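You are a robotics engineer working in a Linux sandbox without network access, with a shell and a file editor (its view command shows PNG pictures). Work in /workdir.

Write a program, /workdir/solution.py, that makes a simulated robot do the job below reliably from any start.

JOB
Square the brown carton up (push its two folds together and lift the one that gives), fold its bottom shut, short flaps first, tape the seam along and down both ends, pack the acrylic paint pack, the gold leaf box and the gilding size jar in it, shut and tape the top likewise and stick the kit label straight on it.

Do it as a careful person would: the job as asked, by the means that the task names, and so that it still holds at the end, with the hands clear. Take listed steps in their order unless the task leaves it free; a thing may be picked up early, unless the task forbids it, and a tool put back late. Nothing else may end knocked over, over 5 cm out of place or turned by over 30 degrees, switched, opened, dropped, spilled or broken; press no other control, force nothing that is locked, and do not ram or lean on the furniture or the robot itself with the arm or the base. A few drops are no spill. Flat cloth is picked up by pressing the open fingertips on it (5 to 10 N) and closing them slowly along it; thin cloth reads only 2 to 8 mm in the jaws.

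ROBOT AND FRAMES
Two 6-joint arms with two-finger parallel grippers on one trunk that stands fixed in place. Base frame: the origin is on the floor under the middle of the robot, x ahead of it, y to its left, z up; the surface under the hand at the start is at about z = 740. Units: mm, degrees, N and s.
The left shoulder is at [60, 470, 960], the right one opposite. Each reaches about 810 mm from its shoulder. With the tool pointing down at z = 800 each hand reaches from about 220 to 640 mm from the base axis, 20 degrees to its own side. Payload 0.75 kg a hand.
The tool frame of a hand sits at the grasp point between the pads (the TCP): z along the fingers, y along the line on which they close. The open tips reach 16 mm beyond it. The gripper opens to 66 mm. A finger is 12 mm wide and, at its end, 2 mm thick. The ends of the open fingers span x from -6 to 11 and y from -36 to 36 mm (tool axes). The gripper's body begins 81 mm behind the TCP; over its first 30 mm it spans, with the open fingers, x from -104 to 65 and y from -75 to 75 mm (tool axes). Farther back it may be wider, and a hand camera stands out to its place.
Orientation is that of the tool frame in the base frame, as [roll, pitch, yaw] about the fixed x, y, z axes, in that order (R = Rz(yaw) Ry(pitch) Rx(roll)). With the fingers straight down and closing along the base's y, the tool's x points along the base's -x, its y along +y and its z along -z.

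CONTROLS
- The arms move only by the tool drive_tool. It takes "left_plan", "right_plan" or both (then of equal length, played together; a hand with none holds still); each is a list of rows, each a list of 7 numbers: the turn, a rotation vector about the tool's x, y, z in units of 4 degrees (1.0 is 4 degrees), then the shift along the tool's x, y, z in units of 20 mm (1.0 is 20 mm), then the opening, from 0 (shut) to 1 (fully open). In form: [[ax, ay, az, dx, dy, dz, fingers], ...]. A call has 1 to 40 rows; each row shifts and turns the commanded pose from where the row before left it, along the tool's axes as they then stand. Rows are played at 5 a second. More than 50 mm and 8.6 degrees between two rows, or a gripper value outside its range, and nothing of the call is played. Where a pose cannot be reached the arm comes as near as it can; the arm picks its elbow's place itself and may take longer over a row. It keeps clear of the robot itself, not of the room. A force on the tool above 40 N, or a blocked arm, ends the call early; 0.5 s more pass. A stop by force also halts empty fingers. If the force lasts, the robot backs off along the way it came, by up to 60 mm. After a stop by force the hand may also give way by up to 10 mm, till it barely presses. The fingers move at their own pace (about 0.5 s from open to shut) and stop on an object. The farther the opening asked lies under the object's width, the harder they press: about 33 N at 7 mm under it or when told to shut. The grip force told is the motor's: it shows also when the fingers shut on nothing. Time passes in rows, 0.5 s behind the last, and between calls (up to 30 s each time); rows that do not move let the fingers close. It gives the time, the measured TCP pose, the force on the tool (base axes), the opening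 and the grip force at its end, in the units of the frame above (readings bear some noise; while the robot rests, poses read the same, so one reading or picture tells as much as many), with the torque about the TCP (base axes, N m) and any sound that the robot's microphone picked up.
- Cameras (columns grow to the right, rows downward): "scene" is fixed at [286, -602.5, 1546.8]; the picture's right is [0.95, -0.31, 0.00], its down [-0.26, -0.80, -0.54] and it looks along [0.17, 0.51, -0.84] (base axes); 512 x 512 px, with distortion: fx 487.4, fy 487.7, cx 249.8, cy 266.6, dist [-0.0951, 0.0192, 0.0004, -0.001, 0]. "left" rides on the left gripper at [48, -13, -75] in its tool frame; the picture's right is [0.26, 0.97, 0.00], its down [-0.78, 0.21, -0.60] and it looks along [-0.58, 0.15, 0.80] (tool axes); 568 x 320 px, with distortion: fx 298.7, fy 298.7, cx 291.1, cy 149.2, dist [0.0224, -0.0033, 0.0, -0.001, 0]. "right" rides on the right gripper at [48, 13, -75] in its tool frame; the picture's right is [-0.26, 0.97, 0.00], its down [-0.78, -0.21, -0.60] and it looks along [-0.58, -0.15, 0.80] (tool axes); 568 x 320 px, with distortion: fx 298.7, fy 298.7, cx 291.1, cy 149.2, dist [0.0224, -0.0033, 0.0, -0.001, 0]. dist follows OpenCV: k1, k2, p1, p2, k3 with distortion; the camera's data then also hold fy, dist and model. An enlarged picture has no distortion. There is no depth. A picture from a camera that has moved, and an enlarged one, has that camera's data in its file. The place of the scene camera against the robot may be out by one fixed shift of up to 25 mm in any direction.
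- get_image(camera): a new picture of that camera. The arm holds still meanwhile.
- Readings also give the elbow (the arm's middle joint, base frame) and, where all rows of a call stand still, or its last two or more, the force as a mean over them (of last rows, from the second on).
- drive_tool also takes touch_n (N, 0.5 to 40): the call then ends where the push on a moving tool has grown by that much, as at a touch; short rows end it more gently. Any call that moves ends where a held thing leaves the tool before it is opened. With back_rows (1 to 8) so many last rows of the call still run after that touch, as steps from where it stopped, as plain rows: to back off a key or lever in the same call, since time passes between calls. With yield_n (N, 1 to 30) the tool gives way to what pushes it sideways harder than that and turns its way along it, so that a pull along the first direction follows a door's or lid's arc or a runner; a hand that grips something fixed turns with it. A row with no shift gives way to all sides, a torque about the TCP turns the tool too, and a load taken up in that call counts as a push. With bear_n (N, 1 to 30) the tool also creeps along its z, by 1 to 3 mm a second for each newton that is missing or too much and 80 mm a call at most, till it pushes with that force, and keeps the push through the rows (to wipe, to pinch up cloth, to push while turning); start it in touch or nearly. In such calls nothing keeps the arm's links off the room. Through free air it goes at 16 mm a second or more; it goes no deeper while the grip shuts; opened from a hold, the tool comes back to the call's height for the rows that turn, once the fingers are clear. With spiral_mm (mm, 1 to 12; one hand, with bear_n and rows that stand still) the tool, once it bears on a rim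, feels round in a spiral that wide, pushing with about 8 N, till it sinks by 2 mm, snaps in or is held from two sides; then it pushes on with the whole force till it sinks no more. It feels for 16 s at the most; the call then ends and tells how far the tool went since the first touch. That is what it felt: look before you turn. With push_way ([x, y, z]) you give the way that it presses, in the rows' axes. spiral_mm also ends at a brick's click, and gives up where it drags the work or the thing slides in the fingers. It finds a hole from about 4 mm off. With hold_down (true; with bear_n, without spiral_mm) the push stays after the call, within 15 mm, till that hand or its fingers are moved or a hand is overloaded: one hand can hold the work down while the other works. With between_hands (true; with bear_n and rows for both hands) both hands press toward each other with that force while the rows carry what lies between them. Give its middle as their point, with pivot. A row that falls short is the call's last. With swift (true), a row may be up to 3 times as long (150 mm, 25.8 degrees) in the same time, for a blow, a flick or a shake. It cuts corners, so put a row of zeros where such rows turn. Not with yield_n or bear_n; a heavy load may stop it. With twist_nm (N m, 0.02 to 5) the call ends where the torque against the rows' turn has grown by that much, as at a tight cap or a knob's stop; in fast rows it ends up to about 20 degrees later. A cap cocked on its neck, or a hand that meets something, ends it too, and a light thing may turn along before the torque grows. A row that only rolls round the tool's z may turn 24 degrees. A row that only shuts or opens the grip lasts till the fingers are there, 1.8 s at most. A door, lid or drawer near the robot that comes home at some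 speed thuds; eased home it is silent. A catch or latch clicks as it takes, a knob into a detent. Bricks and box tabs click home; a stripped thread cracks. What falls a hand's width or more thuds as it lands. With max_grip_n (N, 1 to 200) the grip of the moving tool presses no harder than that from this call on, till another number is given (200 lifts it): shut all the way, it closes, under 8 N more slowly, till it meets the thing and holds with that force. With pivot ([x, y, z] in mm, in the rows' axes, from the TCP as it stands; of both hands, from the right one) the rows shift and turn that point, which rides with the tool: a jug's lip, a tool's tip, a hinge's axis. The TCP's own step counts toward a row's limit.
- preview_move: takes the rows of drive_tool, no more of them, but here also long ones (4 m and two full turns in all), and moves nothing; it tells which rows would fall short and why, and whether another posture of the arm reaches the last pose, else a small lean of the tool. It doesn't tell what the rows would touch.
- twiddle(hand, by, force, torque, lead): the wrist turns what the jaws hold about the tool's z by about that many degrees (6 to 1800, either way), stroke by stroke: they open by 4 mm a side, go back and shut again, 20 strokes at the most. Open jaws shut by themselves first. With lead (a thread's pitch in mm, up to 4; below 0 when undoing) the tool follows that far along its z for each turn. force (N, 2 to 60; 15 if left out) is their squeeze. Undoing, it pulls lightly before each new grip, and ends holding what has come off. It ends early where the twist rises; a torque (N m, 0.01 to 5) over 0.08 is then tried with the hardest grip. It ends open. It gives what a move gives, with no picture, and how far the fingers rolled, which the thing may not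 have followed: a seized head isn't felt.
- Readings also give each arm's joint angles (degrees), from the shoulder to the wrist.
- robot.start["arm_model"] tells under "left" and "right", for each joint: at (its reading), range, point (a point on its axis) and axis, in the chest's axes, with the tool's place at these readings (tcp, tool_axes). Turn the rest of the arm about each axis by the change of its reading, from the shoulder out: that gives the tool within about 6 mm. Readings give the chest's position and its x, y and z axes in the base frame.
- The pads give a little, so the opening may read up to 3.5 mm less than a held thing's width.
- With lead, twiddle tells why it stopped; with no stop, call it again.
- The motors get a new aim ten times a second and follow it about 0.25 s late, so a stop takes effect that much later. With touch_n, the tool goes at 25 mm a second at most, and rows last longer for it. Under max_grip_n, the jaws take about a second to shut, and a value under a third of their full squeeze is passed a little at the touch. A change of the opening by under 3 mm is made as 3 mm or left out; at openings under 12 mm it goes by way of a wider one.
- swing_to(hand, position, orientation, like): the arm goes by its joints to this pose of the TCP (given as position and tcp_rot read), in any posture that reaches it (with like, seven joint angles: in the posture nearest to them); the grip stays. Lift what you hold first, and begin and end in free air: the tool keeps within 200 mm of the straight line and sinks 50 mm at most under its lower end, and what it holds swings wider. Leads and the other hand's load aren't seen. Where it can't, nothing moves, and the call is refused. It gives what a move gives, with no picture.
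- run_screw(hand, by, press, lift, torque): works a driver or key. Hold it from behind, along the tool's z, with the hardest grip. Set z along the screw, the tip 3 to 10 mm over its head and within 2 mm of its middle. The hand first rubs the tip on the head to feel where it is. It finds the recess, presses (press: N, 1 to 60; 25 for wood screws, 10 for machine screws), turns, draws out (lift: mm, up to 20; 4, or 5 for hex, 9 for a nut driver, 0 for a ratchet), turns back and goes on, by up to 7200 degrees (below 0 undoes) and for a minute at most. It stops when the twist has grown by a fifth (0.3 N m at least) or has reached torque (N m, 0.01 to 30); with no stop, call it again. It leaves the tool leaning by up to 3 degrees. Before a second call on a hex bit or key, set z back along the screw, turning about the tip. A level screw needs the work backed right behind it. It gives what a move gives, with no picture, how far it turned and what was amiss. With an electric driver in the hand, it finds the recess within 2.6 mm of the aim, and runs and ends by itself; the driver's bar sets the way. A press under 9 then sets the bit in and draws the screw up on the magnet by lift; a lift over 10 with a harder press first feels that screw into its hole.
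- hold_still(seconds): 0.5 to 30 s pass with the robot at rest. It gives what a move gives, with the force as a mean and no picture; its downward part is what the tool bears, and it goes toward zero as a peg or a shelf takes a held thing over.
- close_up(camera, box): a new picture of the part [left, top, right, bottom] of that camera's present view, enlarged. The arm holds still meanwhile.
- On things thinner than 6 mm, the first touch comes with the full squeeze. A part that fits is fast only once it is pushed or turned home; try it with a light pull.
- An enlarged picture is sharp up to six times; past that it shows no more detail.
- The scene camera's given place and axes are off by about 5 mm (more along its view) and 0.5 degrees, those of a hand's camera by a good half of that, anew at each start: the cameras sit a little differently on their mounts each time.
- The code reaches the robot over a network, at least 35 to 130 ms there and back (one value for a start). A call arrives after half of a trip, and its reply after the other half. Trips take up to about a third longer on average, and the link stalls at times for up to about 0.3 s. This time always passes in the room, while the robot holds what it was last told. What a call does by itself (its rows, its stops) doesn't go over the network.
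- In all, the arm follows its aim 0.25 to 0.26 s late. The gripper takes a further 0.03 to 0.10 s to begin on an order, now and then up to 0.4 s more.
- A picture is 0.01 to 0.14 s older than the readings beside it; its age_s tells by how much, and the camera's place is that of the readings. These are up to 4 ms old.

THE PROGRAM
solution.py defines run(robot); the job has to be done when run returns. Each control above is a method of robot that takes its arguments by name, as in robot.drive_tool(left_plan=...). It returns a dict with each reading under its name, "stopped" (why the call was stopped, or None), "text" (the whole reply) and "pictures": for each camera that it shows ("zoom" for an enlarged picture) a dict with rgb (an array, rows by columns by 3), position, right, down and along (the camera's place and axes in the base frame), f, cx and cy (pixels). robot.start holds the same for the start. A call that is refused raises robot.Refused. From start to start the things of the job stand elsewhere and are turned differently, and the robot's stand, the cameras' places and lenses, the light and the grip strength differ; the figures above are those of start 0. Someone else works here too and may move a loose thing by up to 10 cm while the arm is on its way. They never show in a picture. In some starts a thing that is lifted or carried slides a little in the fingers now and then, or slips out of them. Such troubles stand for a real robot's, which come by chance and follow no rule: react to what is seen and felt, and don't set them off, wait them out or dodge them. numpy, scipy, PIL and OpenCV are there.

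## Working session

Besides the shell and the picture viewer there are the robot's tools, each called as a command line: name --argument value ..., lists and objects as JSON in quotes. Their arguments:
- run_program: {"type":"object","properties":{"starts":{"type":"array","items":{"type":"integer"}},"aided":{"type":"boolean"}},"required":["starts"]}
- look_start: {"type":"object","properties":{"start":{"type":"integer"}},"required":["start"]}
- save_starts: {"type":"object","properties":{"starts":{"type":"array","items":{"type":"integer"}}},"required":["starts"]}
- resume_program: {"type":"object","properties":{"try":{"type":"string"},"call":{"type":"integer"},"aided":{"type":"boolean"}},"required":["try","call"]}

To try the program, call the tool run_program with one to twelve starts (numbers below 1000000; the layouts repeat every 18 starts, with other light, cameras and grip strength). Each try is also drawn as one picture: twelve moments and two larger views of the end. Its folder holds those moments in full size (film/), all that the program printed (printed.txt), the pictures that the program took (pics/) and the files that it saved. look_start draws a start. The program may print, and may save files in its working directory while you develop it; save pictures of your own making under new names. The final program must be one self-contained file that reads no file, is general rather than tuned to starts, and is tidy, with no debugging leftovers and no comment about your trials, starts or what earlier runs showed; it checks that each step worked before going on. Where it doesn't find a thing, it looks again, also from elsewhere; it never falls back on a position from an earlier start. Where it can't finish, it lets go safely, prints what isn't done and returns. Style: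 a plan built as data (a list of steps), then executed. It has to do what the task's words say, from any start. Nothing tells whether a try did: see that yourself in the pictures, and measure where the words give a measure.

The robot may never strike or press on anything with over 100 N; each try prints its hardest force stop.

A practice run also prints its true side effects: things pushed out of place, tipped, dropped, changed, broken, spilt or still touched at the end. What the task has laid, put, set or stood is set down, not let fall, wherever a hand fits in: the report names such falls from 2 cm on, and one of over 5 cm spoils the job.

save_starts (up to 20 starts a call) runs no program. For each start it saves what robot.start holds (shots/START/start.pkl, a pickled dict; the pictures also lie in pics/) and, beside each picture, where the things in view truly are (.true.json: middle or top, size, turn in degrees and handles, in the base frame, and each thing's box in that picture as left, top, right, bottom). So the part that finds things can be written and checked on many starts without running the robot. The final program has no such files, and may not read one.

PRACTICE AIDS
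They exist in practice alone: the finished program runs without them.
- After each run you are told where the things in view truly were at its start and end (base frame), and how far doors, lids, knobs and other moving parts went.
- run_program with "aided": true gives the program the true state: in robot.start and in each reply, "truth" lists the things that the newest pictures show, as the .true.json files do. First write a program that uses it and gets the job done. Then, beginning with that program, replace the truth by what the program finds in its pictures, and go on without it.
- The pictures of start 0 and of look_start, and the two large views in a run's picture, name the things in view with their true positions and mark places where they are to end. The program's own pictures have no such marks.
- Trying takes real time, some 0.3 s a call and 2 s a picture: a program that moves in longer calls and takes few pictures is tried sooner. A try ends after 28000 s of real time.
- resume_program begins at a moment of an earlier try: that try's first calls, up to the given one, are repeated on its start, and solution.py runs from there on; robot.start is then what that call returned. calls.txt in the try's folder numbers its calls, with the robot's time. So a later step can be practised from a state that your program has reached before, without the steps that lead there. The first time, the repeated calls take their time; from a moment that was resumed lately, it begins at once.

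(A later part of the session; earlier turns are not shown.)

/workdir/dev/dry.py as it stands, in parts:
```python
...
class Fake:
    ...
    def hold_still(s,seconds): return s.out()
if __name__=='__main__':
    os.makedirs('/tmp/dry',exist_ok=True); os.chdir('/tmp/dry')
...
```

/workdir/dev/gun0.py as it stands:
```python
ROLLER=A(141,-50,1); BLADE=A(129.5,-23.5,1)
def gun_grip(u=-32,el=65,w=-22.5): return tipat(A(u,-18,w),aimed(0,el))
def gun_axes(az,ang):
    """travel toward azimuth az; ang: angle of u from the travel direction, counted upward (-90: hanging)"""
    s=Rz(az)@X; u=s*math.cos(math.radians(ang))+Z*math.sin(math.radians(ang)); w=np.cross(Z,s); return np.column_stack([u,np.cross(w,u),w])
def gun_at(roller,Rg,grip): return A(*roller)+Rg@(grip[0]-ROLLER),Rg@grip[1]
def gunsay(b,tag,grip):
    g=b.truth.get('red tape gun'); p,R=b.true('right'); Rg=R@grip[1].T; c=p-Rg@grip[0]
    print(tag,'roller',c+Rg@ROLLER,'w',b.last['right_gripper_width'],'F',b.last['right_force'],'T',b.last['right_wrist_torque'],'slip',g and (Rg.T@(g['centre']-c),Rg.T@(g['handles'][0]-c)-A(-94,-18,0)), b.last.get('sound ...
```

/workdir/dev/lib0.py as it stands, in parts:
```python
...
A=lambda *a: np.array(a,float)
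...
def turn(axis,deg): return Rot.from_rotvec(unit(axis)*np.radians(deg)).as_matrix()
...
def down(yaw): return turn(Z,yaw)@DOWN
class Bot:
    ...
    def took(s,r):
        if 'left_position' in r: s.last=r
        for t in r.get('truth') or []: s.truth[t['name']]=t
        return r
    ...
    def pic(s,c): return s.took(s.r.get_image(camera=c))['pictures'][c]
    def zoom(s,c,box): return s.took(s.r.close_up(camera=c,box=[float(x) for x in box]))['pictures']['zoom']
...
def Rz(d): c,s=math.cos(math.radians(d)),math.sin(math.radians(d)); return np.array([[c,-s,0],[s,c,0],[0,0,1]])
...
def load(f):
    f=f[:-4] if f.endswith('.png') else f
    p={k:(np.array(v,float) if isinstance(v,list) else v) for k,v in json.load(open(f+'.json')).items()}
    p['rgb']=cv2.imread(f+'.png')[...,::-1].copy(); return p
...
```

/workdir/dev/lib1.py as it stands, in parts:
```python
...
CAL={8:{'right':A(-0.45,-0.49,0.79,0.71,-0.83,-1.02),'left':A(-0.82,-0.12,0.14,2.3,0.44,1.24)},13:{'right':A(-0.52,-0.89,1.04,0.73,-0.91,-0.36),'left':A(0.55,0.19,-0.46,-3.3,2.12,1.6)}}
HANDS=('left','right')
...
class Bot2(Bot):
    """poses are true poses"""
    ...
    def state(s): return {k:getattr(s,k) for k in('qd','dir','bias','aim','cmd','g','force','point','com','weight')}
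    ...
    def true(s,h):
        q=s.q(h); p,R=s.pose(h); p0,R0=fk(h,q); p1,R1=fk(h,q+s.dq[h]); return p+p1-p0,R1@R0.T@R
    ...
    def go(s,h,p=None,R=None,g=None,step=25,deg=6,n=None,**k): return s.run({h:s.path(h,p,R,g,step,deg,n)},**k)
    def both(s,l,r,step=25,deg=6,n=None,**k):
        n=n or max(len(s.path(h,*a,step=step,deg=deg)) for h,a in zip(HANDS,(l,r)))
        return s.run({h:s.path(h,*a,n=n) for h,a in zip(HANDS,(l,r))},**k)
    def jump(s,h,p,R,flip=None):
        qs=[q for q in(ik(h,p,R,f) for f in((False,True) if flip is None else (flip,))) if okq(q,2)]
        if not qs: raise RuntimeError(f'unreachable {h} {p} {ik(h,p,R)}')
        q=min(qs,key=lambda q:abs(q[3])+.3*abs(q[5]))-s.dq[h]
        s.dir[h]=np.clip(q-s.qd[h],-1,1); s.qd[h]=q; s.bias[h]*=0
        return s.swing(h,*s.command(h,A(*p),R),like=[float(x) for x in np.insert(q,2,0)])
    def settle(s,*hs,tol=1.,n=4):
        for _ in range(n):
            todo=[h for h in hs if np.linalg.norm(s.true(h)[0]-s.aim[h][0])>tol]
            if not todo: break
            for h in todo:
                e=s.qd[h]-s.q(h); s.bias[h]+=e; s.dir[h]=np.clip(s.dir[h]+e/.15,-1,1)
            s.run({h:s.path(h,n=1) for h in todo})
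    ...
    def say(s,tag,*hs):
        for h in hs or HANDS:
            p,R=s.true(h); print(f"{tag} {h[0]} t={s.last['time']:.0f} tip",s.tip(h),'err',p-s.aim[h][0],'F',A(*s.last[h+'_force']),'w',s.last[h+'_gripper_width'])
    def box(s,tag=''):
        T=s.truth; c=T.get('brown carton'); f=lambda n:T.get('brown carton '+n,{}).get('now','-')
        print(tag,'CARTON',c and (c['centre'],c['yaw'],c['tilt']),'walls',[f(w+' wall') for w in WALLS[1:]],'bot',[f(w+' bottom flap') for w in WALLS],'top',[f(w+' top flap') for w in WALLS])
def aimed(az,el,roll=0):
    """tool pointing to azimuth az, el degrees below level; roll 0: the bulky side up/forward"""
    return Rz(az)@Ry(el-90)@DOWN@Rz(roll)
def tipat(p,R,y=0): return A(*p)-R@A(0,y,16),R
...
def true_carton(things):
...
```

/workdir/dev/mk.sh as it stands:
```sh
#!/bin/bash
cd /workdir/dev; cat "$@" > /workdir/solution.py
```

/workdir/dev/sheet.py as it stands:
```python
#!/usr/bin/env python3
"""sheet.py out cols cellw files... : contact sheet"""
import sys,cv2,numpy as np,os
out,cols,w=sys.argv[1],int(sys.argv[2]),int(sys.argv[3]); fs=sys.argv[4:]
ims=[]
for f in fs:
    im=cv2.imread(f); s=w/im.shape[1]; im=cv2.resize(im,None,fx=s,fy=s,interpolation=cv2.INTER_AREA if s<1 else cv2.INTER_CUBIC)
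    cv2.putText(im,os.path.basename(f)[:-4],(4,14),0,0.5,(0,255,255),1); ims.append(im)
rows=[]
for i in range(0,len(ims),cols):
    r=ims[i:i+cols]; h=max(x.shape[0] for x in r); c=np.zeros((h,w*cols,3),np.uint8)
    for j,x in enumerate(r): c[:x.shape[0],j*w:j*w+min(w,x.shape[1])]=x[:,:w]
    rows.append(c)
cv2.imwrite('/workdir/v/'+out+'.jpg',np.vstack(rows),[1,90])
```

View /workdir/v/a.jpg

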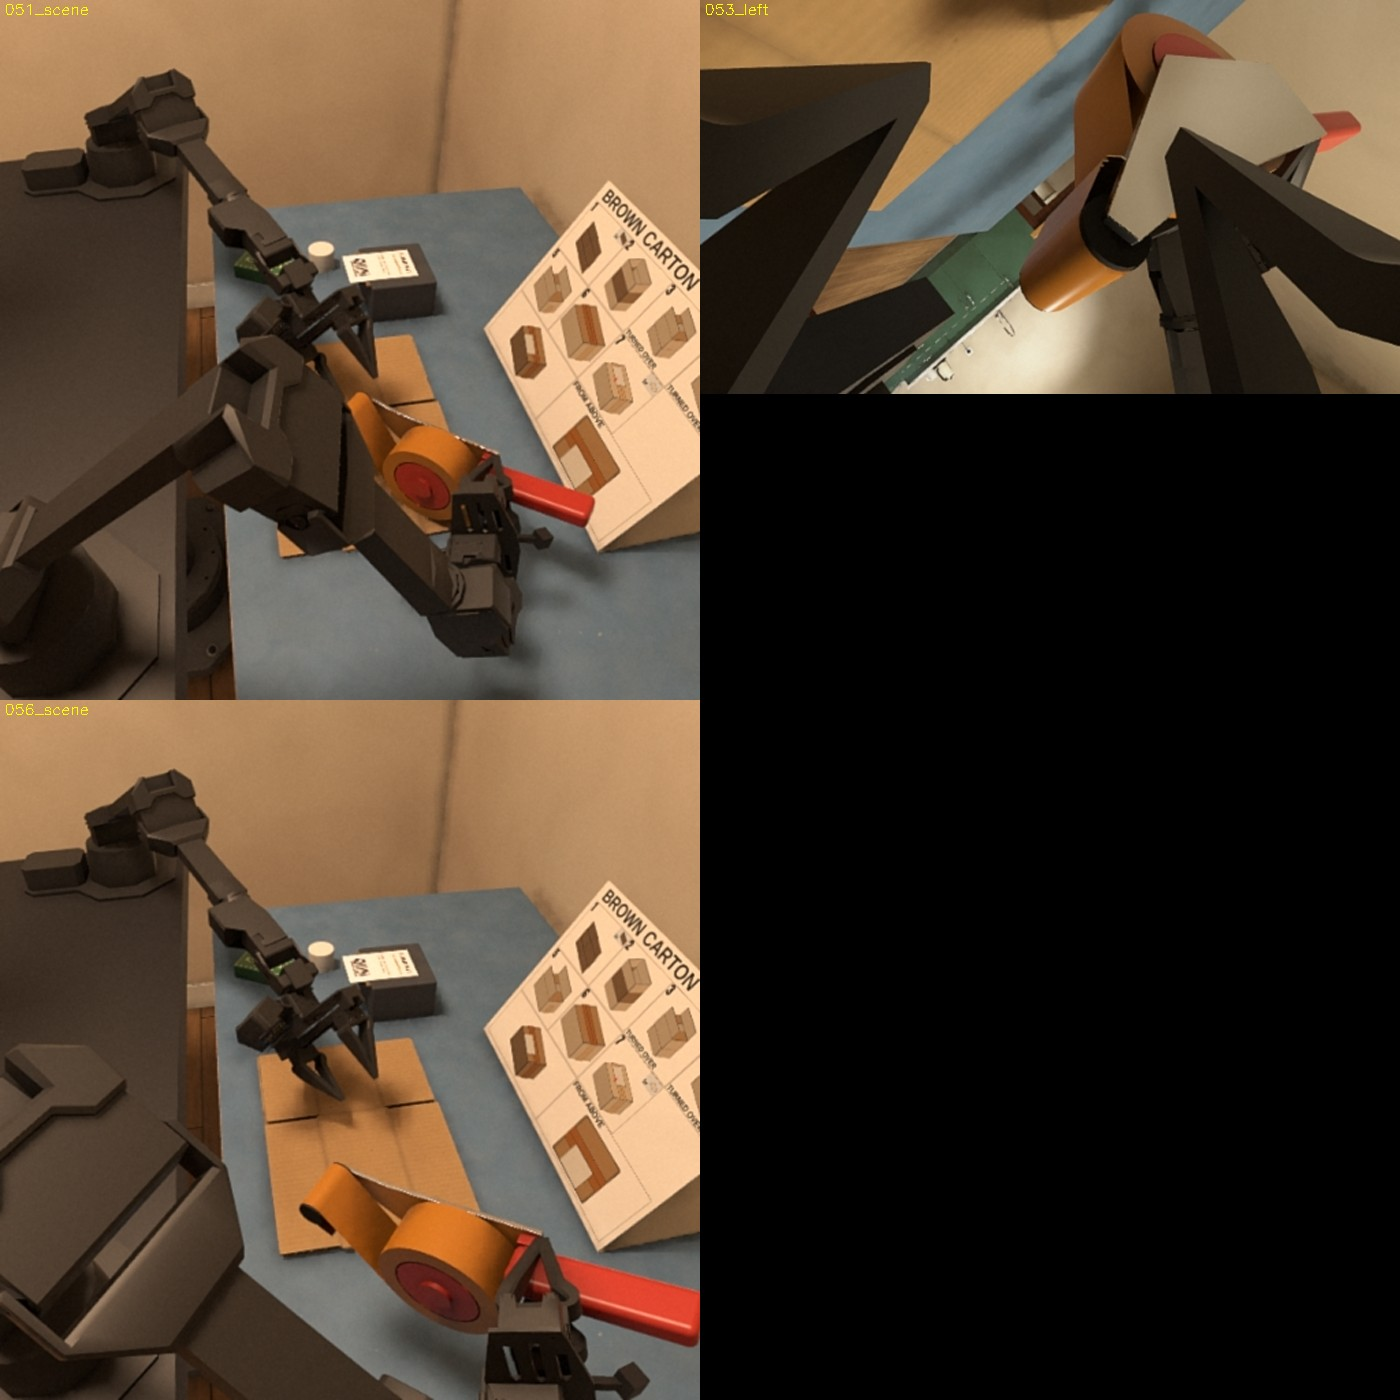

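```bash
cd /workdir; cat > dev/e7.py <<'E'
def take_gun(b,G,yaw,grip):
    Rg=Rz(yaw); p,R=G+Rg@grip[0],Rg@grip[1]
    b.jump('right',p-100*R[:,2],R); b.pic('right')
    b.go('right',p-10*R[:,2],R,.55); b.settle('right'); b.go('right',p,R); b.settle('right',n=1)
    b.go('right',g=0,n=3); gunsay(b,'shut',grip)
    b.weight['right']=4; b.com['right']=grip[1].T@(A(5,-10,0)-grip[0]); b.point['right']=grip[1].T@(ROLLER-grip[0])
    b.go('right',p+A(0,0,40),step=10); b.go('right',p+A(0,0,220),step=20); gunsay(b,'up',grip)
def run(robot):
    b=Bot2(robot,CAL[13]); grip=gun_grip()
    b.jump('left',A(150,850,1020),down(70))
    take_gun(b,A(424,-516,769),10,grip); grip=(grip[0]-A(3,0,0),grip[1])
    az=180; s=Rz(az)@X
    b.go('right',*gun_at((440,-300,850),gun_axes(140,-70),grip))
    b.go('right',*gun_at((440,-95,850),gun_axes(az,-70),grip)); gunsay(b,'hang',grip)
    for a,F in((-50,12),(-90,15),(-125,10),(-160,6)):
        P=A(430,-95,750+12.5); Rg=gun_axes(az,a)
        b.go('right',*gun_at(P+40*Z,Rg,grip))
        b.go('right',*gun_at(P+5*Z,Rg,grip),step=10); b.settle('right'); gunsay(b,f'near {a}',grip)
        b.force['right']=A(0,0,-F); b.go('right',*gun_at(P,Rg,grip),n=3); b.took(robot.hold_still(seconds=2)); gunsay(b,'press',grip)
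        b.go('right',*gun_at(P+60*s,Rg,grip),step=5); gunsay(b,'rolled',grip); b.box()
        b.force['right']*=0
        b.go('right',*gun_at(P+70*s+40*Z,Rg,grip),step=5); gunsay(b,'lifted',grip); b.box()
        b.go('right',*gun_at(P+70*s+60*Z-120*Y,Rg,grip),step=15); b.zoom('scene',[190,200,350,360]); b.box()
E
dev/mk.sh lib0.py vis0.py lib1.py gun0.py e7.py; python dev/dry.py 13 2>&1| grep -E '!!|rror|calls'
```

```text
    f=Fake(int(sys.argv[1])); run(f); print('calls',f.n)
    if not okq(q): raise RuntimeError(f'unreachable {h} {p} {R[:,2]} {q}')
RuntimeError: unreachable right [572.  -86.  913.2] [-0.3  0.9 -0.3] [ 19.7  70.5  24.5  71.4  85.5 129. ]
```

```bash
cd /workdir; sed -i 's/A(430,-95,750+12.5)/A(405,-125,750+12.5)/; s/(440,-95,850)/(400,-125,850)/; s/P+60\*s/P+50*s/' dev/e7.py; dev/mk.sh lib0.py vis0.py lib1.py gun0.py e7.py; python dev/dry.py 13 2>&1| grep -E '!!|rror|calls'
```

```text
    f=Fake(int(sys.argv[1])); run(f); print('calls',f.n)
    if not okq(q): raise RuntimeError(f'unreachable {h} {p} {R[:,2]} {q}')
RuntimeError: unreachable right [ 229.2 -116.   855.1] [ 0.4  0.9 -0.1] [ 62.5  31.8 150.8 176.2  84.3 -71.9]
```

```bash
cd /workdir; sed -i 's/(-125,10),(-160,6)/(-120,10)/' dev/e7.py; dev/mk.sh lib0.py vis0.py lib1.py gun0.py e7.py; python dev/dry.py 13 2>&1| grep -E '!!|rror|calls'
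```

```text
calls 51
```

run_program --starts '[13]' --aided true

```text
start 13: the program ran to its end; ended at 81 s after 50 calls; force stops 0; side effects: kit gun is still touched; picture: runs/023_start13/film.png
truly, at the start (base frame, mm): brown carton middle [410.0, -125.0, 742.0], turned -90.0 degrees; acrylic paint pack middle [320.0, 199.0, 754.0], turned 149.0 degrees; brown carton inside top [365.0, -125.0, 818.0], turned -90.0 degrees; gold leaf box middle [301.0, 39.0, 756.0], turned 50.0 degrees; gilding size jar middle [423.0, 211.0, 760.0], turned 166.0 degrees; kit label middle [505.0, 90.0, 815.0], turned -90.0 degrees; brown carton left bottom flap middle [325.0, -95.0, 748.0], turned to 0.0 degrees (shut 90.0, open 0.0); brown carton front bottom flap middle [321.0, -125.0, 742.0], turned to 0.0 degrees (shut 90.0, open 0.0); brown carton left wall middle [410.0, -95.0, 748.0], turned to 2.0 degrees (shut 90.0, open 0.0); brown carton back bottom flap middle [321.0, -275.0, 751.0], turned to 0.0 degrees (shut 90.0, open 0.0); brown carton back wall middle [410.0, -275.0, 751.0], turned to 178.0 degrees (shut 90.0, open 0.0); brown carton right bottom flap middle [325.0, -305.0, 744.0], turned to -0.0 degrees (shut 90.0, open 0.0); brown carton left top flap middle [495.0, -95.0, 748.0], turned to 0.0 degrees (shut 90.0, open 0.0); label feeder middle [531.0, 90.0, 777.0], turned -90.0 degrees; brown carton front top flap middle [499.0, -125.0, 742.0], turned to 0.0 degrees (shut 90.0, open 0.0); brown carton right wall middle [410.0, -305.0, 744.0], turned to 2.0 degrees (shut 90.0, open 0.0)
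truly, at the end (base frame, mm): brown carton middle [410.0, -125.0, 742.0], turned -90.0 degrees; acrylic paint pack middle [320.0, 199.0, 754.0], turned 149.0 degrees; gilding size jar middle [423.0, 211.0, 760.0], turned 166.0 degrees; kit label middle [505.0, 90.0, 815.0], turned -90.0 degrees; red tape gun middle [305.0, -245.0, 972.0], turned -4.0 degrees; brown carton back bottom flap middle [321.0, -275.0, 751.0], turned to 0.0 degrees (shut 90.0, open 0.0); brown carton right bottom flap middle [325.0, -305.0, 744.0], turned to -0.0 degrees (shut 90.0, open 0.0); brown carton front bottom flap middle [321.0, -125.0, 742.0], turned to 0.0 degrees (shut 90.0, open 0.0); brown carton back wall middle [410.0, -275.0, 751.0], turned to 178.0 degrees (shut 90.0, open 0.0); brown carton left bottom flap middle [325.0, -95.0, 748.0], turned to 0.4 degrees (shut 90.0, open 0.0); brown carton right wall middle [410.0, -305.0, 744.0], turned to 2.0 degrees (shut 90.0, open 0.0); brown carton left wall middle [410.0, -95.0, 748.0], turned to 2.0 degrees (shut 90.0, open 0.0); brown carton back top flap middle [499.0, -275.0, 751.0], turned to 0.0 degrees (shut 90.0, open 0.0); brown carton right top flap middle [495.0, -305.0, 744.0], turned to -0.0 degrees (shut 90.0, open 0.0); brown carton front top flap middle [499.0, -125.0, 742.0], turned to 0.0 degrees (shut 90.0, open 0.0); brown carton left top flap middle [495.0, -95.0, 748.0], turned to 0.3 degrees (shut 90.0, open 0.0)
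truly, parts that move: brown carton left bottom flap turns from 90 (shut) to 0 (open) degrees: 0 at the start, 0 to 0.4 on the way, 0.4 at the end; brown carton front bottom flap turns from 90 (shut) to 0 (open) degrees: 0 at the start, 0 to 0 on the way, 0 at the end; brown carton left wall turns from 90 (shut) to 0 (open) degrees: 2 at the start, 2 to 2 on the way, 2 at the end; brown carton back bottom flap turns from 90 (shut) to 0 (open) degrees: 0 at the start, 0 to 0 on the way, 0 at the end; brown carton back wall turns from 90 (shut) to 0 (open) degrees: 178 at the start, 178 to 178 on the way, 178 at the end; brown carton right bottom flap turns from 90 (shut) to 0 (open) degrees: -0 at the start, -0 to -0 on the way, -0 at the end; brown carton left top flap turns from 90 (shut) to 0 (open) degrees: 0 at the start, 0 to 0.4 on the way, 0.3 at the end; brown carton front top flap turns from 90 (shut) to 0 (open) degrees: 0 at the start, 0 to 0 on the way, 0 at the end
.3] w 22.0 F [13.1, 3.5, -2.5] T [-0.14, 0.83, 0.1] slip (array([ 1.3, -2.1, -1.5]), array([ 2. ,  4.1, -2.5])) 
 CARTON ([410.0, -125.0, 742.0], -90.0, 0) walls [2.0, 178.0, 2.0] bot [0.0, -0.0, 0.0, 0.0] top [-0.0, -0.0, 0.0, 0.4]
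lifted roller [ 338.8 -126.3  801. ] w 21.8 F [13.5, 4.7, -9.1] T [0.02, -0.18, 0.19] slip (array([ 1.4, -0.5, -1.8]), array([ 1. ,  2.9, -2. ])) 
 CARTON ([410.0, -125.0, 742.0], -90.0, 0) walls [2.0, 178.0, 2.0] bot [0.0, -0.0, 0.0, 0.0] top [0.0, -0.0, 0.0, 0.4]
 CARTON ([410.0, -125.0, 742.0], -90.0, 0) walls [2.0, 178.0, 2.0] bot [0.0, -0.0, 0.0, 0.0] top [0.0, -0.0, 0.0, 0.4]
near -90 roller [ 405.6 -125.2  767.2] w 21.8 F [6.1, 1.3, -9.3] T [0.12, 0.06, 0.14] slip (array([ 1.3, -1.4, -2.1]), array([ 1.3,  0.7, -2. ])) 
press roller [ 410.2 -124.5  763.1] w 21.8 F [1.0, -0.5, 6.2] T [-0.19, 0.42, 0.09] slip (array([ 0.9, -2.6, -1.9]), array([ 0.6,  1.1, -2.9])) 
rolled roller [ 363.3 -126.6  763.1] w 21.8 F [8.0, 2.4, -1.1] T [-0.11, 0.24, 0.12] slip (array([ 0.3, -2.4, -0.9]), array([ 0.9,  1.2, -3.2])) 
 CARTON ([410.0, -125.0, 742.0], -90.0, 0) walls [2.0, 178.0, 2.0] bot [0.0, -0.0, 0.0, 0.4] top [0.0, -0.0, 0.0, 0.3]
lifted roller [ 336.1 -122.5  805.6] w 21.8 F [10.2, 4.1, -8.3] T [0.18, 0.09, 0.09] slip (array([ 0.8, -1.6, -0.8]), array([ 0.8,  1.7, -3.4])) 
 CARTON ([410.0, -125.0, 742.0], -90.0, 0) walls [2.0, 178.0, 2.0] bot [0.0, -0.0, 0.0, 0.4] top [0.0, -0.0, 0.0, 0.3]
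 CARTON ([410.0, -125.0, 742.0], -90.0, 0) walls [2.0, 178.0, 2.0] bot [0.0, -0.0, 0.0, 0.4] top [0.0, -0.0, 0.0, 0.3]
near -120 roller [ 404.8 -125.4  769.4] w 21.8 F [5.2, 4.1, -9.7] T [0.12, 0.25, 0.04] slip (array([ 0.1, -2.8, -1.4]), array([ 0. ,  0.4, -3.3])) 
press roller [ 402.6 -124.9  765.6] w 21.8 F [-1.9, -0.8, 6.4] T [-0.2, -0.1, -0.01] slip (array([-0.2, -2.3, -0.5]), array([-0.1, -0.4, -3.4])) 
rolled roller [ 356.5 -127.4  765.1] w 21.8 F [7.0, 3.0, -2.5] T [0.04, -0.18, 0.11] slip (array([ 0.1, -2.5, -0.3]), array([-0.4, -0.8, -3.5])) 
 CARTON ([410.0, -125.0, 742.0], -90.0, 0) walls [2.0, 178.0, 2.0] bot [0.0, -0.0, 0.0, 0.4] top [0.0, -0.0, 0.0, 0.3]
lifted roller [ 336.1 -125.9  804.5] w 21.8 F [6.5, 4.3, -9.4] T [0.22, 0.2, 0.09] slip (array([-0.9, -2.7, -0.9]), array([-0.6, -1. , -4.2])) 
 CARTON ([410.0, -125.0, 742.0], -90.0, 0) walls [2.0, 178.0, 2.0] bot [0.0, -0.0, 0.0, 0.4] top [0.0, -0.0, 0.0, 0.3]
 CARTON ([410.0, -125.0, 742.0], -90.0, 0) walls [2.0, 178.0, 2.0] bot [0.0, -0.0, 0.0, 0.4] top [0.0, -0.0, 0.0, 0.3]
```

```bash
cd /workdir; R=$(ls -d runs/* | tail -1); grep -v CARTON $R/printed.txt | head -8; python dev/sheet.py a 3 500 $(ls $R/pics/*.png | tail -3)
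```

```text
shut roller [ 574.7 -540.5  772.8] w 21.8 F [-9.5, 1.6, 10.6] T [0.31, -0.13, 0.17] slip (array([ 2. ,  0.8, -1.8]), array([ 2.4,  1.1, -1.2])) 
up roller [ 570.9 -536.5  983.9] w 21.8 F [1.0, 0.1, -10.5] T [-0.14, 0.11, 0.02] slip (array([ 3.7, -0.8, -1.3]), array([ 3.9, -1.1,  0.1])) 
hang roller [ 394.8 -123.3  845.8] w 21.8 F [-12.0, -4.4, -3.9] T [0.15, -0.12, -0.15] slip (array([ 0.9, -0.3, -3.3]), array([ 0.8,  1. , -1.6])) 
near -50 roller [ 406.9 -125.3  768.8] w 21.8 F [1.8, 0.4, -8.6] T [0.07, 0.01, 0.06] slip (array([ 1.3,  0.5, -2.8]), array([ 1.4,  1.6, -0.6])) 
press roller [ 417.8 -123.   759.8] w 21.8 F [-8.8, -2.5, 5.2] T [-0.14, 0.78, -0.06] slip (array([ 2.2, -1.5, -2.7]), array([ 1.9,  3. , -1.9])) 
rolled roller [ 369.3 -126.2  756.3] w 22.0 F [13.1, 3.5, -2.5] T [-0.14, 0.83, 0.1] slip (array([ 1.3, -2.1, -1.5]), array([ 2. ,  4.1, -2.5])) 
lifted roller [ 338.8 -126.3  801. ] w 21.8 F [13.5, 4.7, -9.1] T [0.02, -0.18, 0.19] slip (array([ 1.4, -0.5, -1.8]), array([ 1. ,  2.9, -2. ])) 
near -90 roller [ 405.6 -125.2  767.2] w 21.8 F [6.1, 1.3, -9.3] T [0.12, 0.06, 0.14] slip (array([ 1.3, -1.4, -2.1]), array([ 1.3,  0.7, -2. ])) 
```

View /workdir/v/a.jpg

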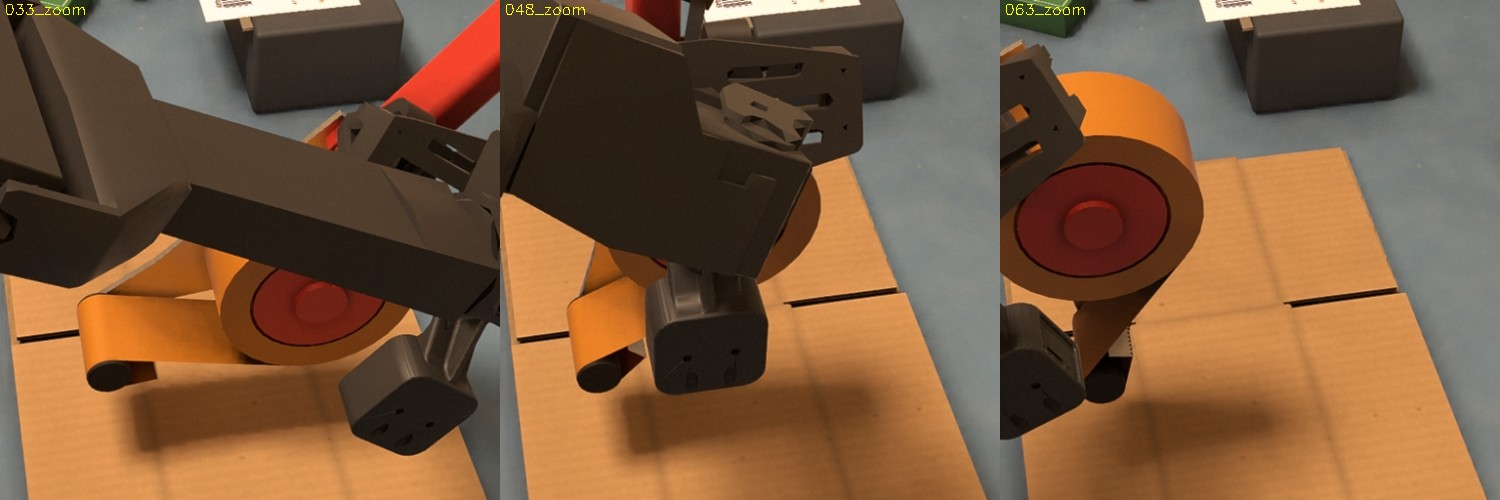

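```bash
cd /workdir; cat > dev/lay.py <<'E'
import json,glob,numpy as np,cv2,math
def layout(n):
    T={}
    for f in glob.glob(f'/workdir/shots/{n}/pics/*.true.json'):
        for t in json.load(open(f))['things']: T[t['name']]=t
    return T
def rect(c,sx,sy,yaw,off=(0,0)):
    a=math.radians(yaw); R=np.array([[math.cos(a),-math.sin(a)],[math.sin(a),math.cos(a)]])
    return (np.array([[-1,-1],[1,-1],[1,1],[-1,1]])*[sx/2,sy/2]+off)@R.T+c[:2]
if __name__=='__main__':
    S=.26; tiles=[]
    px=lambda P:np.round(np.stack([(450-P[:,1])*S,(850-P[:,0])*S],1)).astype(np.int32)
    for n in range(18):
        im=np.full((int(700*S),int(1200*S),3),255,np.uint8); T=layout(n)
        for x in range(200,850,100): cv2.polylines(im,[px(np.array([[x,450],[x,-750]]))],False,(225,225,225))
        for y in range(-700,450,100): cv2.polylines(im,[px(np.array([[150,y],[850,y]]))],False,(225,225,225) if y else (150,150,150))
        for k,col in(('acrylic paint pack',(0,160,0)),('gold leaf box',(0,0,0)),('gilding size jar',(200,0,200)),('label feeder',(90,90,90)),('kit label',(200,120,0)),('red tape gun',(0,0,255)),('leaflet',(0,200,200))):
            if k in T: t=T[k]; cv2.polylines(im,[px(rect(np.array(t['centre']),*t['size'][:2],t['yaw']))],True,col)
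        t=T.get('brown carton')
        if t: cv2.polylines(im,[px(rect(np.array(t['centre']),360,251,t['yaw'],(75,0)))],True,(0,100,180))
        cv2.putText(im,str(n),(3,14),0,.5,(0,0,0)); cv2.rectangle(im,(0,0),im.shape[1::-1],(0,0,0)); tiles.append(im)
    cv2.imwrite('/workdir/v/a.png',np.vstack([np.hstack(tiles[i:i+3]) for i in range(0,18,3)]))
E
python dev/lay.py
```

```text
(no output)
```

View /workdir/v/a.png

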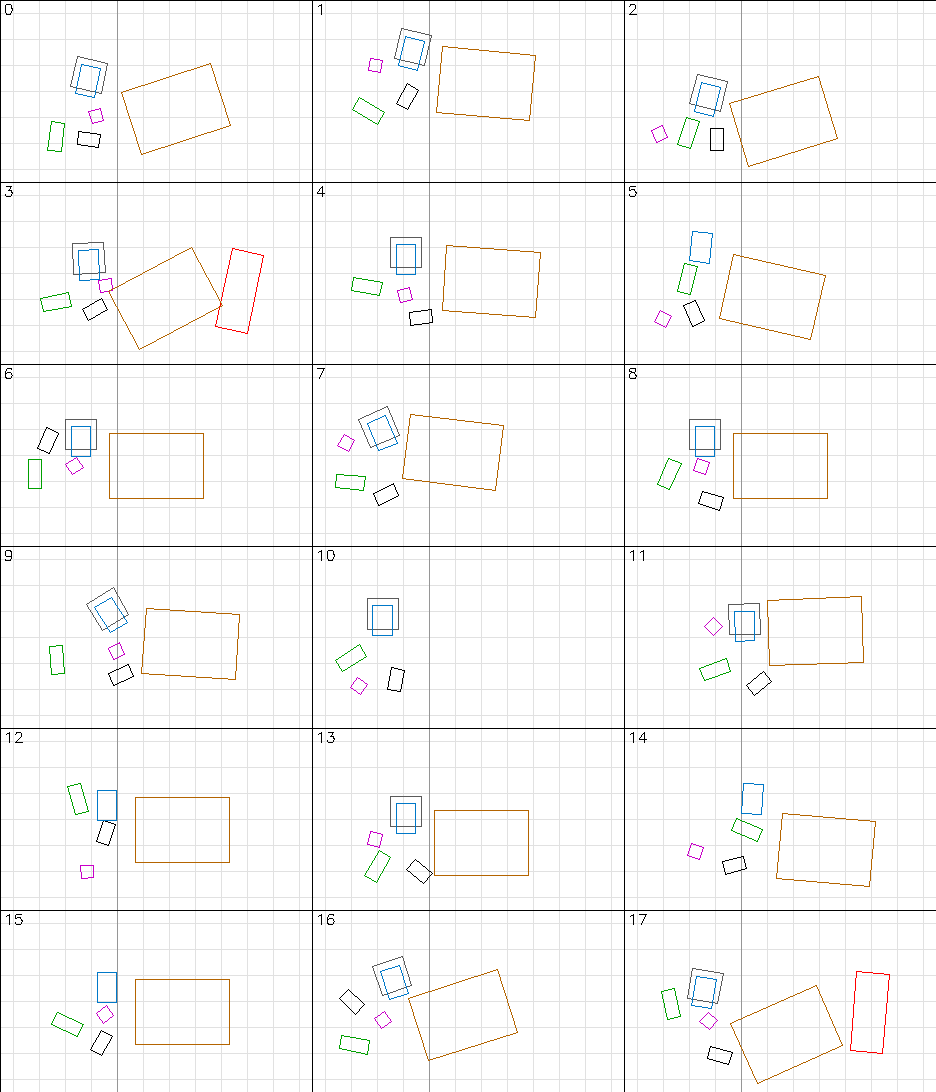

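```bash
cd /workdir; cat >> dev/lib1.py <<'E'
def cart(b,tag='',pic=None):
    if pic: b.pic(pic)
    c=true_carton(b.last['truth'])
    if c is None: print(tag,'carton unseen'); return None
    R=c['R']; print(tag,f"t={b.last['time']:.0f} mid",c['mid'],'x',R[:,0]*100,'z',R[:,2]*100,'ang',c['ang'],'bot',c['bot'],'top',c['top'],'res %.1f'%c['res'])
    return c
E
cat > dev/e9.py <<'E'
def square13(b):
    RL=aimed(-80,54,80); RR=aimed(80,54,-80)
    b.jump('left',*tipat((378,-10,900),RL),flip=True); b.jump('right',*tipat((368,-390,900),RR),flip=True)
    b.both((*tipat((390,-12,755),RL),0),(*tipat((390,-390,755),RR),0))
    b.pic('scene')
    b.settle(*HANDS)
    c=b.truth['brown carton']['centre'][1]
    pl,pr=A(390,c+105+1,742),A(385,c-255-1,750)
    b.both(tipat(pl+3*Y,RL),tipat(pr-3*Y,RR),n=4); b.settle(*HANDS,tol=.7)
    for F in(3,10,18,25):
        b.force['left']=A(0,-F,0); b.force['right']=A(0,F,0)
        r=b.both(tipat(pl,RL),tipat(pr,RR),n=2)
    def arc(th,out=0): t=math.radians(th); return A(pr[0],c-105-(150+out)*math.cos(t)-3,744.5+(150+out)*math.sin(t))
    for th,F in((4,25),(6,25),(11,18),(20,10),(30,6),(45,4),(60,3),(75,3),(88,3)):
        b.force['left']=A(0,-F,0); b.force['right']=A(0,F,0)
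        b.both(tipat(pl,aimed(-80,54-max(0,th-40)*.17,80)),tipat(arc(th),RR),n=3)
    cart(b,'88')
    b.force['left']*=0
    b.force['right']=A(0,3,-10); b.go('right',*tipat(arc(88),RR),n=3)
    b.go('left',*tipat(pl+A(0,150,150),aimed(-80,44,80))); cart(b,'left off')
    for th,F in((100,10),(110,8),(120,6),(130,5),(142,4)):
        b.force['right']=A(0,0,-F); b.go('right',*tipat(arc(th),RR),n=3); cart(b,th)
    b.force['right']*=0
    b.run({'right':[(*tipat(arc(th,1+(142-th)*.1),RR),0) for th in range(140,75,-4)]}); cart(b,'rel')
    b.go('right',*tipat(arc(80,3)+A(0,-60,40),RR))
def squeeze_turn(b,c,grab,to,yaw,pitch,el0=0,el1=0,roll=0,F=8,g=.75,clear=905):
    """both hands press on the short walls, carry the carton's middle to `to`, turning it"""
    R=c['R']; e=R[:,0]*np.sign(R[1,0]); az=math.degrees(math.atan2(e[1],e[0])); half=108.5*math.sin(math.radians(c['ang']))
    e=Rz(az)@X; mid=c['mid']
    def hands(m,Q,el,gap):
        out=[]
        for s in(1,-1):
            Rh=Q@aimed(az+(180 if s>0 else 0),el,-s*roll); out.append((*tipat(m+Q@(grab+s*e*(half+gap)),Rh),g))
        return out
    I=np.eye(3)
    for h,(p,R,_) in zip(HANDS,hands(mid+A(0,0,100),I,el0,50)): b.jump(h,p,R)
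    b.both(*hands(mid,I,el0,15)); b.settle(*HANDS,tol=1.5)
    b.both(*hands(mid,I,el0,0),n=3)
    def push(Q,f): b.force['left']=-f*(Q@e); b.force['right']=f*(Q@e)
    push(I,F); b.both(*hands(mid,I,el0,0),n=3); cart(b,'held'); b.say('held')
    up=A(mid[0],mid[1],clear); b.both(*hands(up,I,0,0),step=15); cart(b,'up')
    for k in(.25,.5,.75,1):
        Q=Rz(yaw*k)@turn(e,pitch*k); push(Q,F); b.both(*hands(up+(A(to[0],to[1],clear)-up)*k,Q,0,0)); cart(b,k)
    b.both(*hands(A(*to),Q,0,0),step=10); cart(b,'down')
    push(Q,0); b.both(*hands(A(*to),Q,0,0),n=2); b.both(*hands(A(*to),Q,0,40)); cart(b,'off')
def run(robot):
    b=Bot2(robot,CAL[13])
    square13(b)
    c=cart(b,'squared','scene')
    if c['ang']<10: c=dict(c,ang=90,mid=A(410,-128,818))
    squeeze_turn(b,c,A(0,0,20),(350,-50,865.5),0,90)
    cart(b,'end','scene')
    pickle.dump(b.state(),open('state.pkl','wb'))
E
dev/mk.sh lib0.py vis0.py lib1.py gun0.py e9.py; python dev/dry.py 13 2>&1| grep -E '!!|rror|calls'
```

```text
calls 54
```

run_program --starts '[13]' --aided true

```text
start 13: the program ran to its end; ended at 67 s after 50 calls; force stops 1, the hardest at 48 N; side effects: kit carton right is still touched; picture: runs/024_start13/film.png
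truly, at the start (base frame, mm): brown carton middle [410.0, -125.0, 742.0], turned -90.0 degrees; acrylic paint pack middle [320.0, 199.0, 754.0], turned 149.0 degrees; brown carton inside top [365.0, -125.0, 818.0], turned -90.0 degrees; gold leaf box middle [301.0, 39.0, 756.0], turned 50.0 degrees; gilding size jar middle [423.0, 211.0, 760.0], turned 166.0 degrees; kit label middle [505.0, 90.0, 815.0], turned -90.0 degrees; brown carton left bottom flap middle [325.0, -95.0, 748.0], turned to 0.0 degrees (shut 90.0, open 0.0); brown carton front bottom flap middle [321.0, -125.0, 742.0], turned to 0.0 degrees (shut 90.0, open 0.0); brown carton left wall middle [410.0, -95.0, 748.0], turned to 2.0 degrees (shut 90.0, open 0.0); brown carton back bottom flap middle [321.0, -275.0, 751.0], turned to 0.0 degrees (shut 90.0, open 0.0); brown carton back wall middle [410.0, -275.0, 751.0], turned to 178.0 degrees (shut 90.0, open 0.0); brown carton right bottom flap middle [325.0, -305.0, 744.0], turned to -0.0 degrees (shut 90.0, open 0.0); brown carton left top flap middle [495.0, -95.0, 748.0], turned to 0.0 degrees (shut 90.0, open 0.0); label feeder middle [531.0, 90.0, 777.0], turned -90.0 degrees; brown carton front top flap middle [499.0, -125.0, 742.0], turned to 0.0 degrees (shut 90.0, open 0.0); brown carton right wall middle [410.0, -305.0, 744.0], turned to 2.0 degrees (shut 90.0, open 0.0)
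truly, at the end (base frame, mm): brown carton middle [341.0, -51.0, 762.0], turned -92.0 degrees; acrylic paint pack middle [320.0, 199.0, 754.0], turned 149.0 degrees; gilding size jar middle [423.0, 211.0, 760.0], turned 166.0 degrees; kit label middle [505.0, 90.0, 815.0], turned -90.0 degrees; brown carton right wall middle [341.0, -176.0, 819.0], turned to 84.7 degrees (shut 90.0, open 0.0); brown carton left wall middle [347.0, 35.0, 855.0], turned to 84.7 degrees (shut 90.0, open 0.0); brown carton left top flap middle [431.0, 26.0, 849.0], turned to 10.9 degrees (shut 90.0, open 0.0); brown carton right top flap middle [425.0, -178.0, 815.0], turned to -0.0 degrees (shut 90.0, open 0.0); brown carton right bottom flap middle [256.0, -174.0, 822.0], turned to -0.0 degrees (shut 90.0, open 0.0); brown carton back wall middle [347.0, -90.0, 911.0], turned to 95.3 degrees (shut 90.0, open 0.0); brown carton back top flap middle [435.0, -93.0, 911.0], turned to -6.5 degrees (shut 90.0, open 0.0); brown carton back bottom flap middle [258.0, -88.0, 915.0], turned to 0.0 degrees (shut 90.0, open 0.0); label feeder middle [531.0, 90.0, 777.0], turned -90.0 degrees; brown carton front top flap middle [430.0, -53.0, 759.0], turned to 1.6 degrees (shut 90.0, open 0.0); brown carton front bottom flap middle [252.0, -49.0, 767.0], turned to 1.1 degrees (shut 90.0, open 0.0); red tape gun middle [424.0, -516.0, 769.0], turned 10.0 degrees
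truly, parts that move: brown carton left bottom flap turns from 90 (shut) to 0 (open) degrees: 0 at the start, 0 to 1.4 on the way, 1.3 at the end; brown carton front bottom flap turns from 90 (shut) to 0 (open) degrees: 0 at the start, 0 to 1.3 on the way, 1.1 at the end; brown carton left wall turns from 90 (shut) to 0 (open) degrees: 2 at the start, 2 to 135 on the way, 84.7 at the end; brown carton back bottom flap turns from 90 (shut) to 0 (open) degrees: 0 at the start, 0 to 0 on the way, 0 at the end; brown carton back wall turns from 90 (shut) to 0 (open) degrees: 178 at the start, 45 to 178 on the way, 95.3 at the end; brown carton right bottom flap turns from 90 (shut) to 0 (open) degrees: -0 at the start, -0 to -0 on the way, -0 at the end; brown carton left top flap turns from 90 (shut) to 0 (open) degrees: 0 at the start, 0 to 18.8 on the way, 10.9 at the end; brown carton front top flap turns from 90 (shut) to 0 (open) degrees: 0 at the start, 0 to 2.7 on the way, 1.6 at the end
.4] z [ 92.1 -21.6  32.3] ang 112.7 bot [0.1 nan 0.  0.2] top [ 1.3 -0.   0.   0. ] res 123.2
120 t=41 mid [413.3 -81.  787.8] x [ 12.  -59.3 -79.6] z [ 95.6 -14.8  25.4] ang 122.5 bot [0.1 nan 0.  1.1] top [ 1.3 -0.   0.   0. ] res 110.1
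130 t=42 mid [410.7 -79.5 785.6] x [  6.3 -71.6 -69.5] z [ 97.4 -10.9  20.1] ang 135.0 bot [0.7 nan 0.  1.4] top [ 1.3 -0.  -0.2  2.7] res 89.0
STOP stopped in row 3 (right hand): the force on the tool passed its limit at 48 N (the readings are from after the stop); the commanded pose is now the measured one
142 t=43 mid [413.8 -76.7 785. ] x [ 11.4 -68.1 -72.3] z [ 95.4 -12.8  27.1] ang 135.0 bot [1.  nan 0.  1.4] top [  1.3  -0.  -12.6  18.8] res 88.3
rel t=47 mid [ 422.4 -120.7  840.1] x [48.8 -5.7 87.1] z [ 74.  -50.2 -44.8] ang 82.5 bot [1.3 nan 0.  1.3] top [ 1.2 -0.  -6.6 10.8] res 122.0
squared t=49 mid [ 403.4 -139.5  842.5] x [-10.8 -92.4  36.7] z [88.4  8.  46. ] ang 82.5 bot [1.3 nan 0.  1.3] top [ nan -0.  -6.6 10.8] res 158.4
held t=56 mid [ 421.3 -134.7  835.8] x [ -4.5 -99.1  12.7] z [ 84.4 -10.5 -52.6] ang 84.0 bot [ nan -0.   0.   1.3] top [ 1.2 -0.  -6.6 10.8] res 176.1
held l t=56 tip [427.4 -25.9 863.5] err [11.   6.7  1. ] F [-3.  13.6  3.6] w 49.5
held r t=56 tip [ 390.1 -248.8  862.6] err [-0.9 -2.4  0.1] F [ -5.7 -10.7   5.3] w 50.2
up t=58 mid [ 414.1 -138.1  878.9] x [ -9.1 -99.4   6.5] z [99.6 -8.9  3. ] ang 88.7 bot [ 1.3 -0.   0.   1.3] top [ 1.2 -0.  -6.6 10.8] res 158.1
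0.25 t=59 mid [ 391.1 -115.4  878.2] x [ -8.1 -99.7   2.1] z [ 93.   -8.3 -35.9] ang 89.2 bot [ 1.3 -0.   0.   1.3] top [ 1.2 -0.  -6.6 10.8] res 146.9
0.5 t=61 mid [378.9 -94.  895.2] x [ -7.3 -99.7   0.7] z [99.6 -7.3 -5.1] ang 89.0 bot [ 1.3 -0.   0.   1.3] top [ nan -0.  -6.6 10.8] res 169.9
0.75 t=62 mid [373.9 -74.8 895. ] x [ -2.8 -99.9   1.4] z [100.   -2.8   0.8] ang 89.9 bot [ 1.3 -0.   0.   1.3] top [ nan -0.  -6.6 10.8] res 172.4
1 t=64 mid [359.1 -53.8 871.9] x [  9.3 -96.7  23.8] z [ 91.4  -1.2 -40.6] ang 85.1 bot [ 1.2 -0.   0.   1.3] top [ 1.8 -0.  -6.6 10.6] res 139.4
down t=65 mid [361.1 -52.5 846.2] x [  -1.8 -100.     0.4] z [ 97.7  -1.8 -21.4] ang 89.8 bot [ 1.1 -0.   0.   1.3] top [ 2.7 -0.  -6.5 11.7] res 152.6
off t=67 mid [344.  -70.6 837.3] x [ -2.3 -99.9   2.8] z [100.   -2.3  -2. ] ang 84.7 bot [ 1.1 -0.   0.   1.3] top [ 1.6 -0.  -6.5 10.9] res 155.8
end t=67 mid [344.  -70.6 837.3] x [ -2.3 -99.9   2.8] z [100.   -2.3  -2. ] ang 84.7 bot [ 1.1 -0.   0.   1.3] top [ 1.6 -0.  -6.5 10.9] res 155.8
```

```bash
cd /workdir; R=$(ls -d runs/* | tail -1); head -9 $R/printed.txt; cp $R/film.png v/film.png
```

```text
88 t=33 mid [ 430.5 -104.4  839.1] x [69.3  9.9 71.4] z [ 57.2 -67.9 -46.1] ang 88.6 bot [0.1 nan 0.  0. ] top [ 1.7 -0.   0.   0. ] res 144.3
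left off t=37 mid [434.  -97.  831.3] x [84.1 32.8 43. ] z [ 47.3 -83.3 -28.8] ang 89.4 bot [0.1 nan 0.  0. ] top [ 1.4 -0.   0.   0. ] res 175.4
100 t=38 mid [417.7 -99.3 794.5] x [ 31.1 -32.9 -89.1] z [ 84.5 -33.3  41.8] ang 101.6 bot [0.1 nan 0.  0. ] top [ 1.3 -0.   0.   0. ] res 133.9
110 t=40 mid [414.8 -89.1 791.6] x [ 19.4 -46.5 -86.4] z [ 92.1 -21.6  32.3] ang 112.7 bot [0.1 nan 0.  0.2] top [ 1.3 -0.   0.   0. ] res 123.2
120 t=41 mid [413.3 -81.  787.8] x [ 12.  -59.3 -79.6] z [ 95.6 -14.8  25.4] ang 122.5 bot [0.1 nan 0.  1.1] top [ 1.3 -0.   0.   0. ] res 110.1
130 t=42 mid [410.7 -79.5 785.6] x [  6.3 -71.6 -69.5] z [ 97.4 -10.9  20.1] ang 135.0 bot [0.7 nan 0.  1.4] top [ 1.3 -0.  -0.2  2.7] res 89.0
STOP stopped in row 3 (right hand): the force on the tool passed its limit at 48 N (the readings are from after the stop); the commanded pose is now the measured one
142 t=43 mid [413.8 -76.7 785. ] x [ 11.4 -68.1 -72.3] z [ 95.4 -12.8  27.1] ang 135.0 bot [1.  nan 0.  1.4] top [  1.3  -0.  -12.6  18.8] res 88.3
rel t=47 mid [ 422.4 -120.7  840.1] x [48.8 -5.7 87.1] z [ 74.  -50.2 -44.8] ang 82.5 bot [1.3 nan 0.  1.3] top [ 1.2 -0.  -6.6 10.8] res 122.0
```

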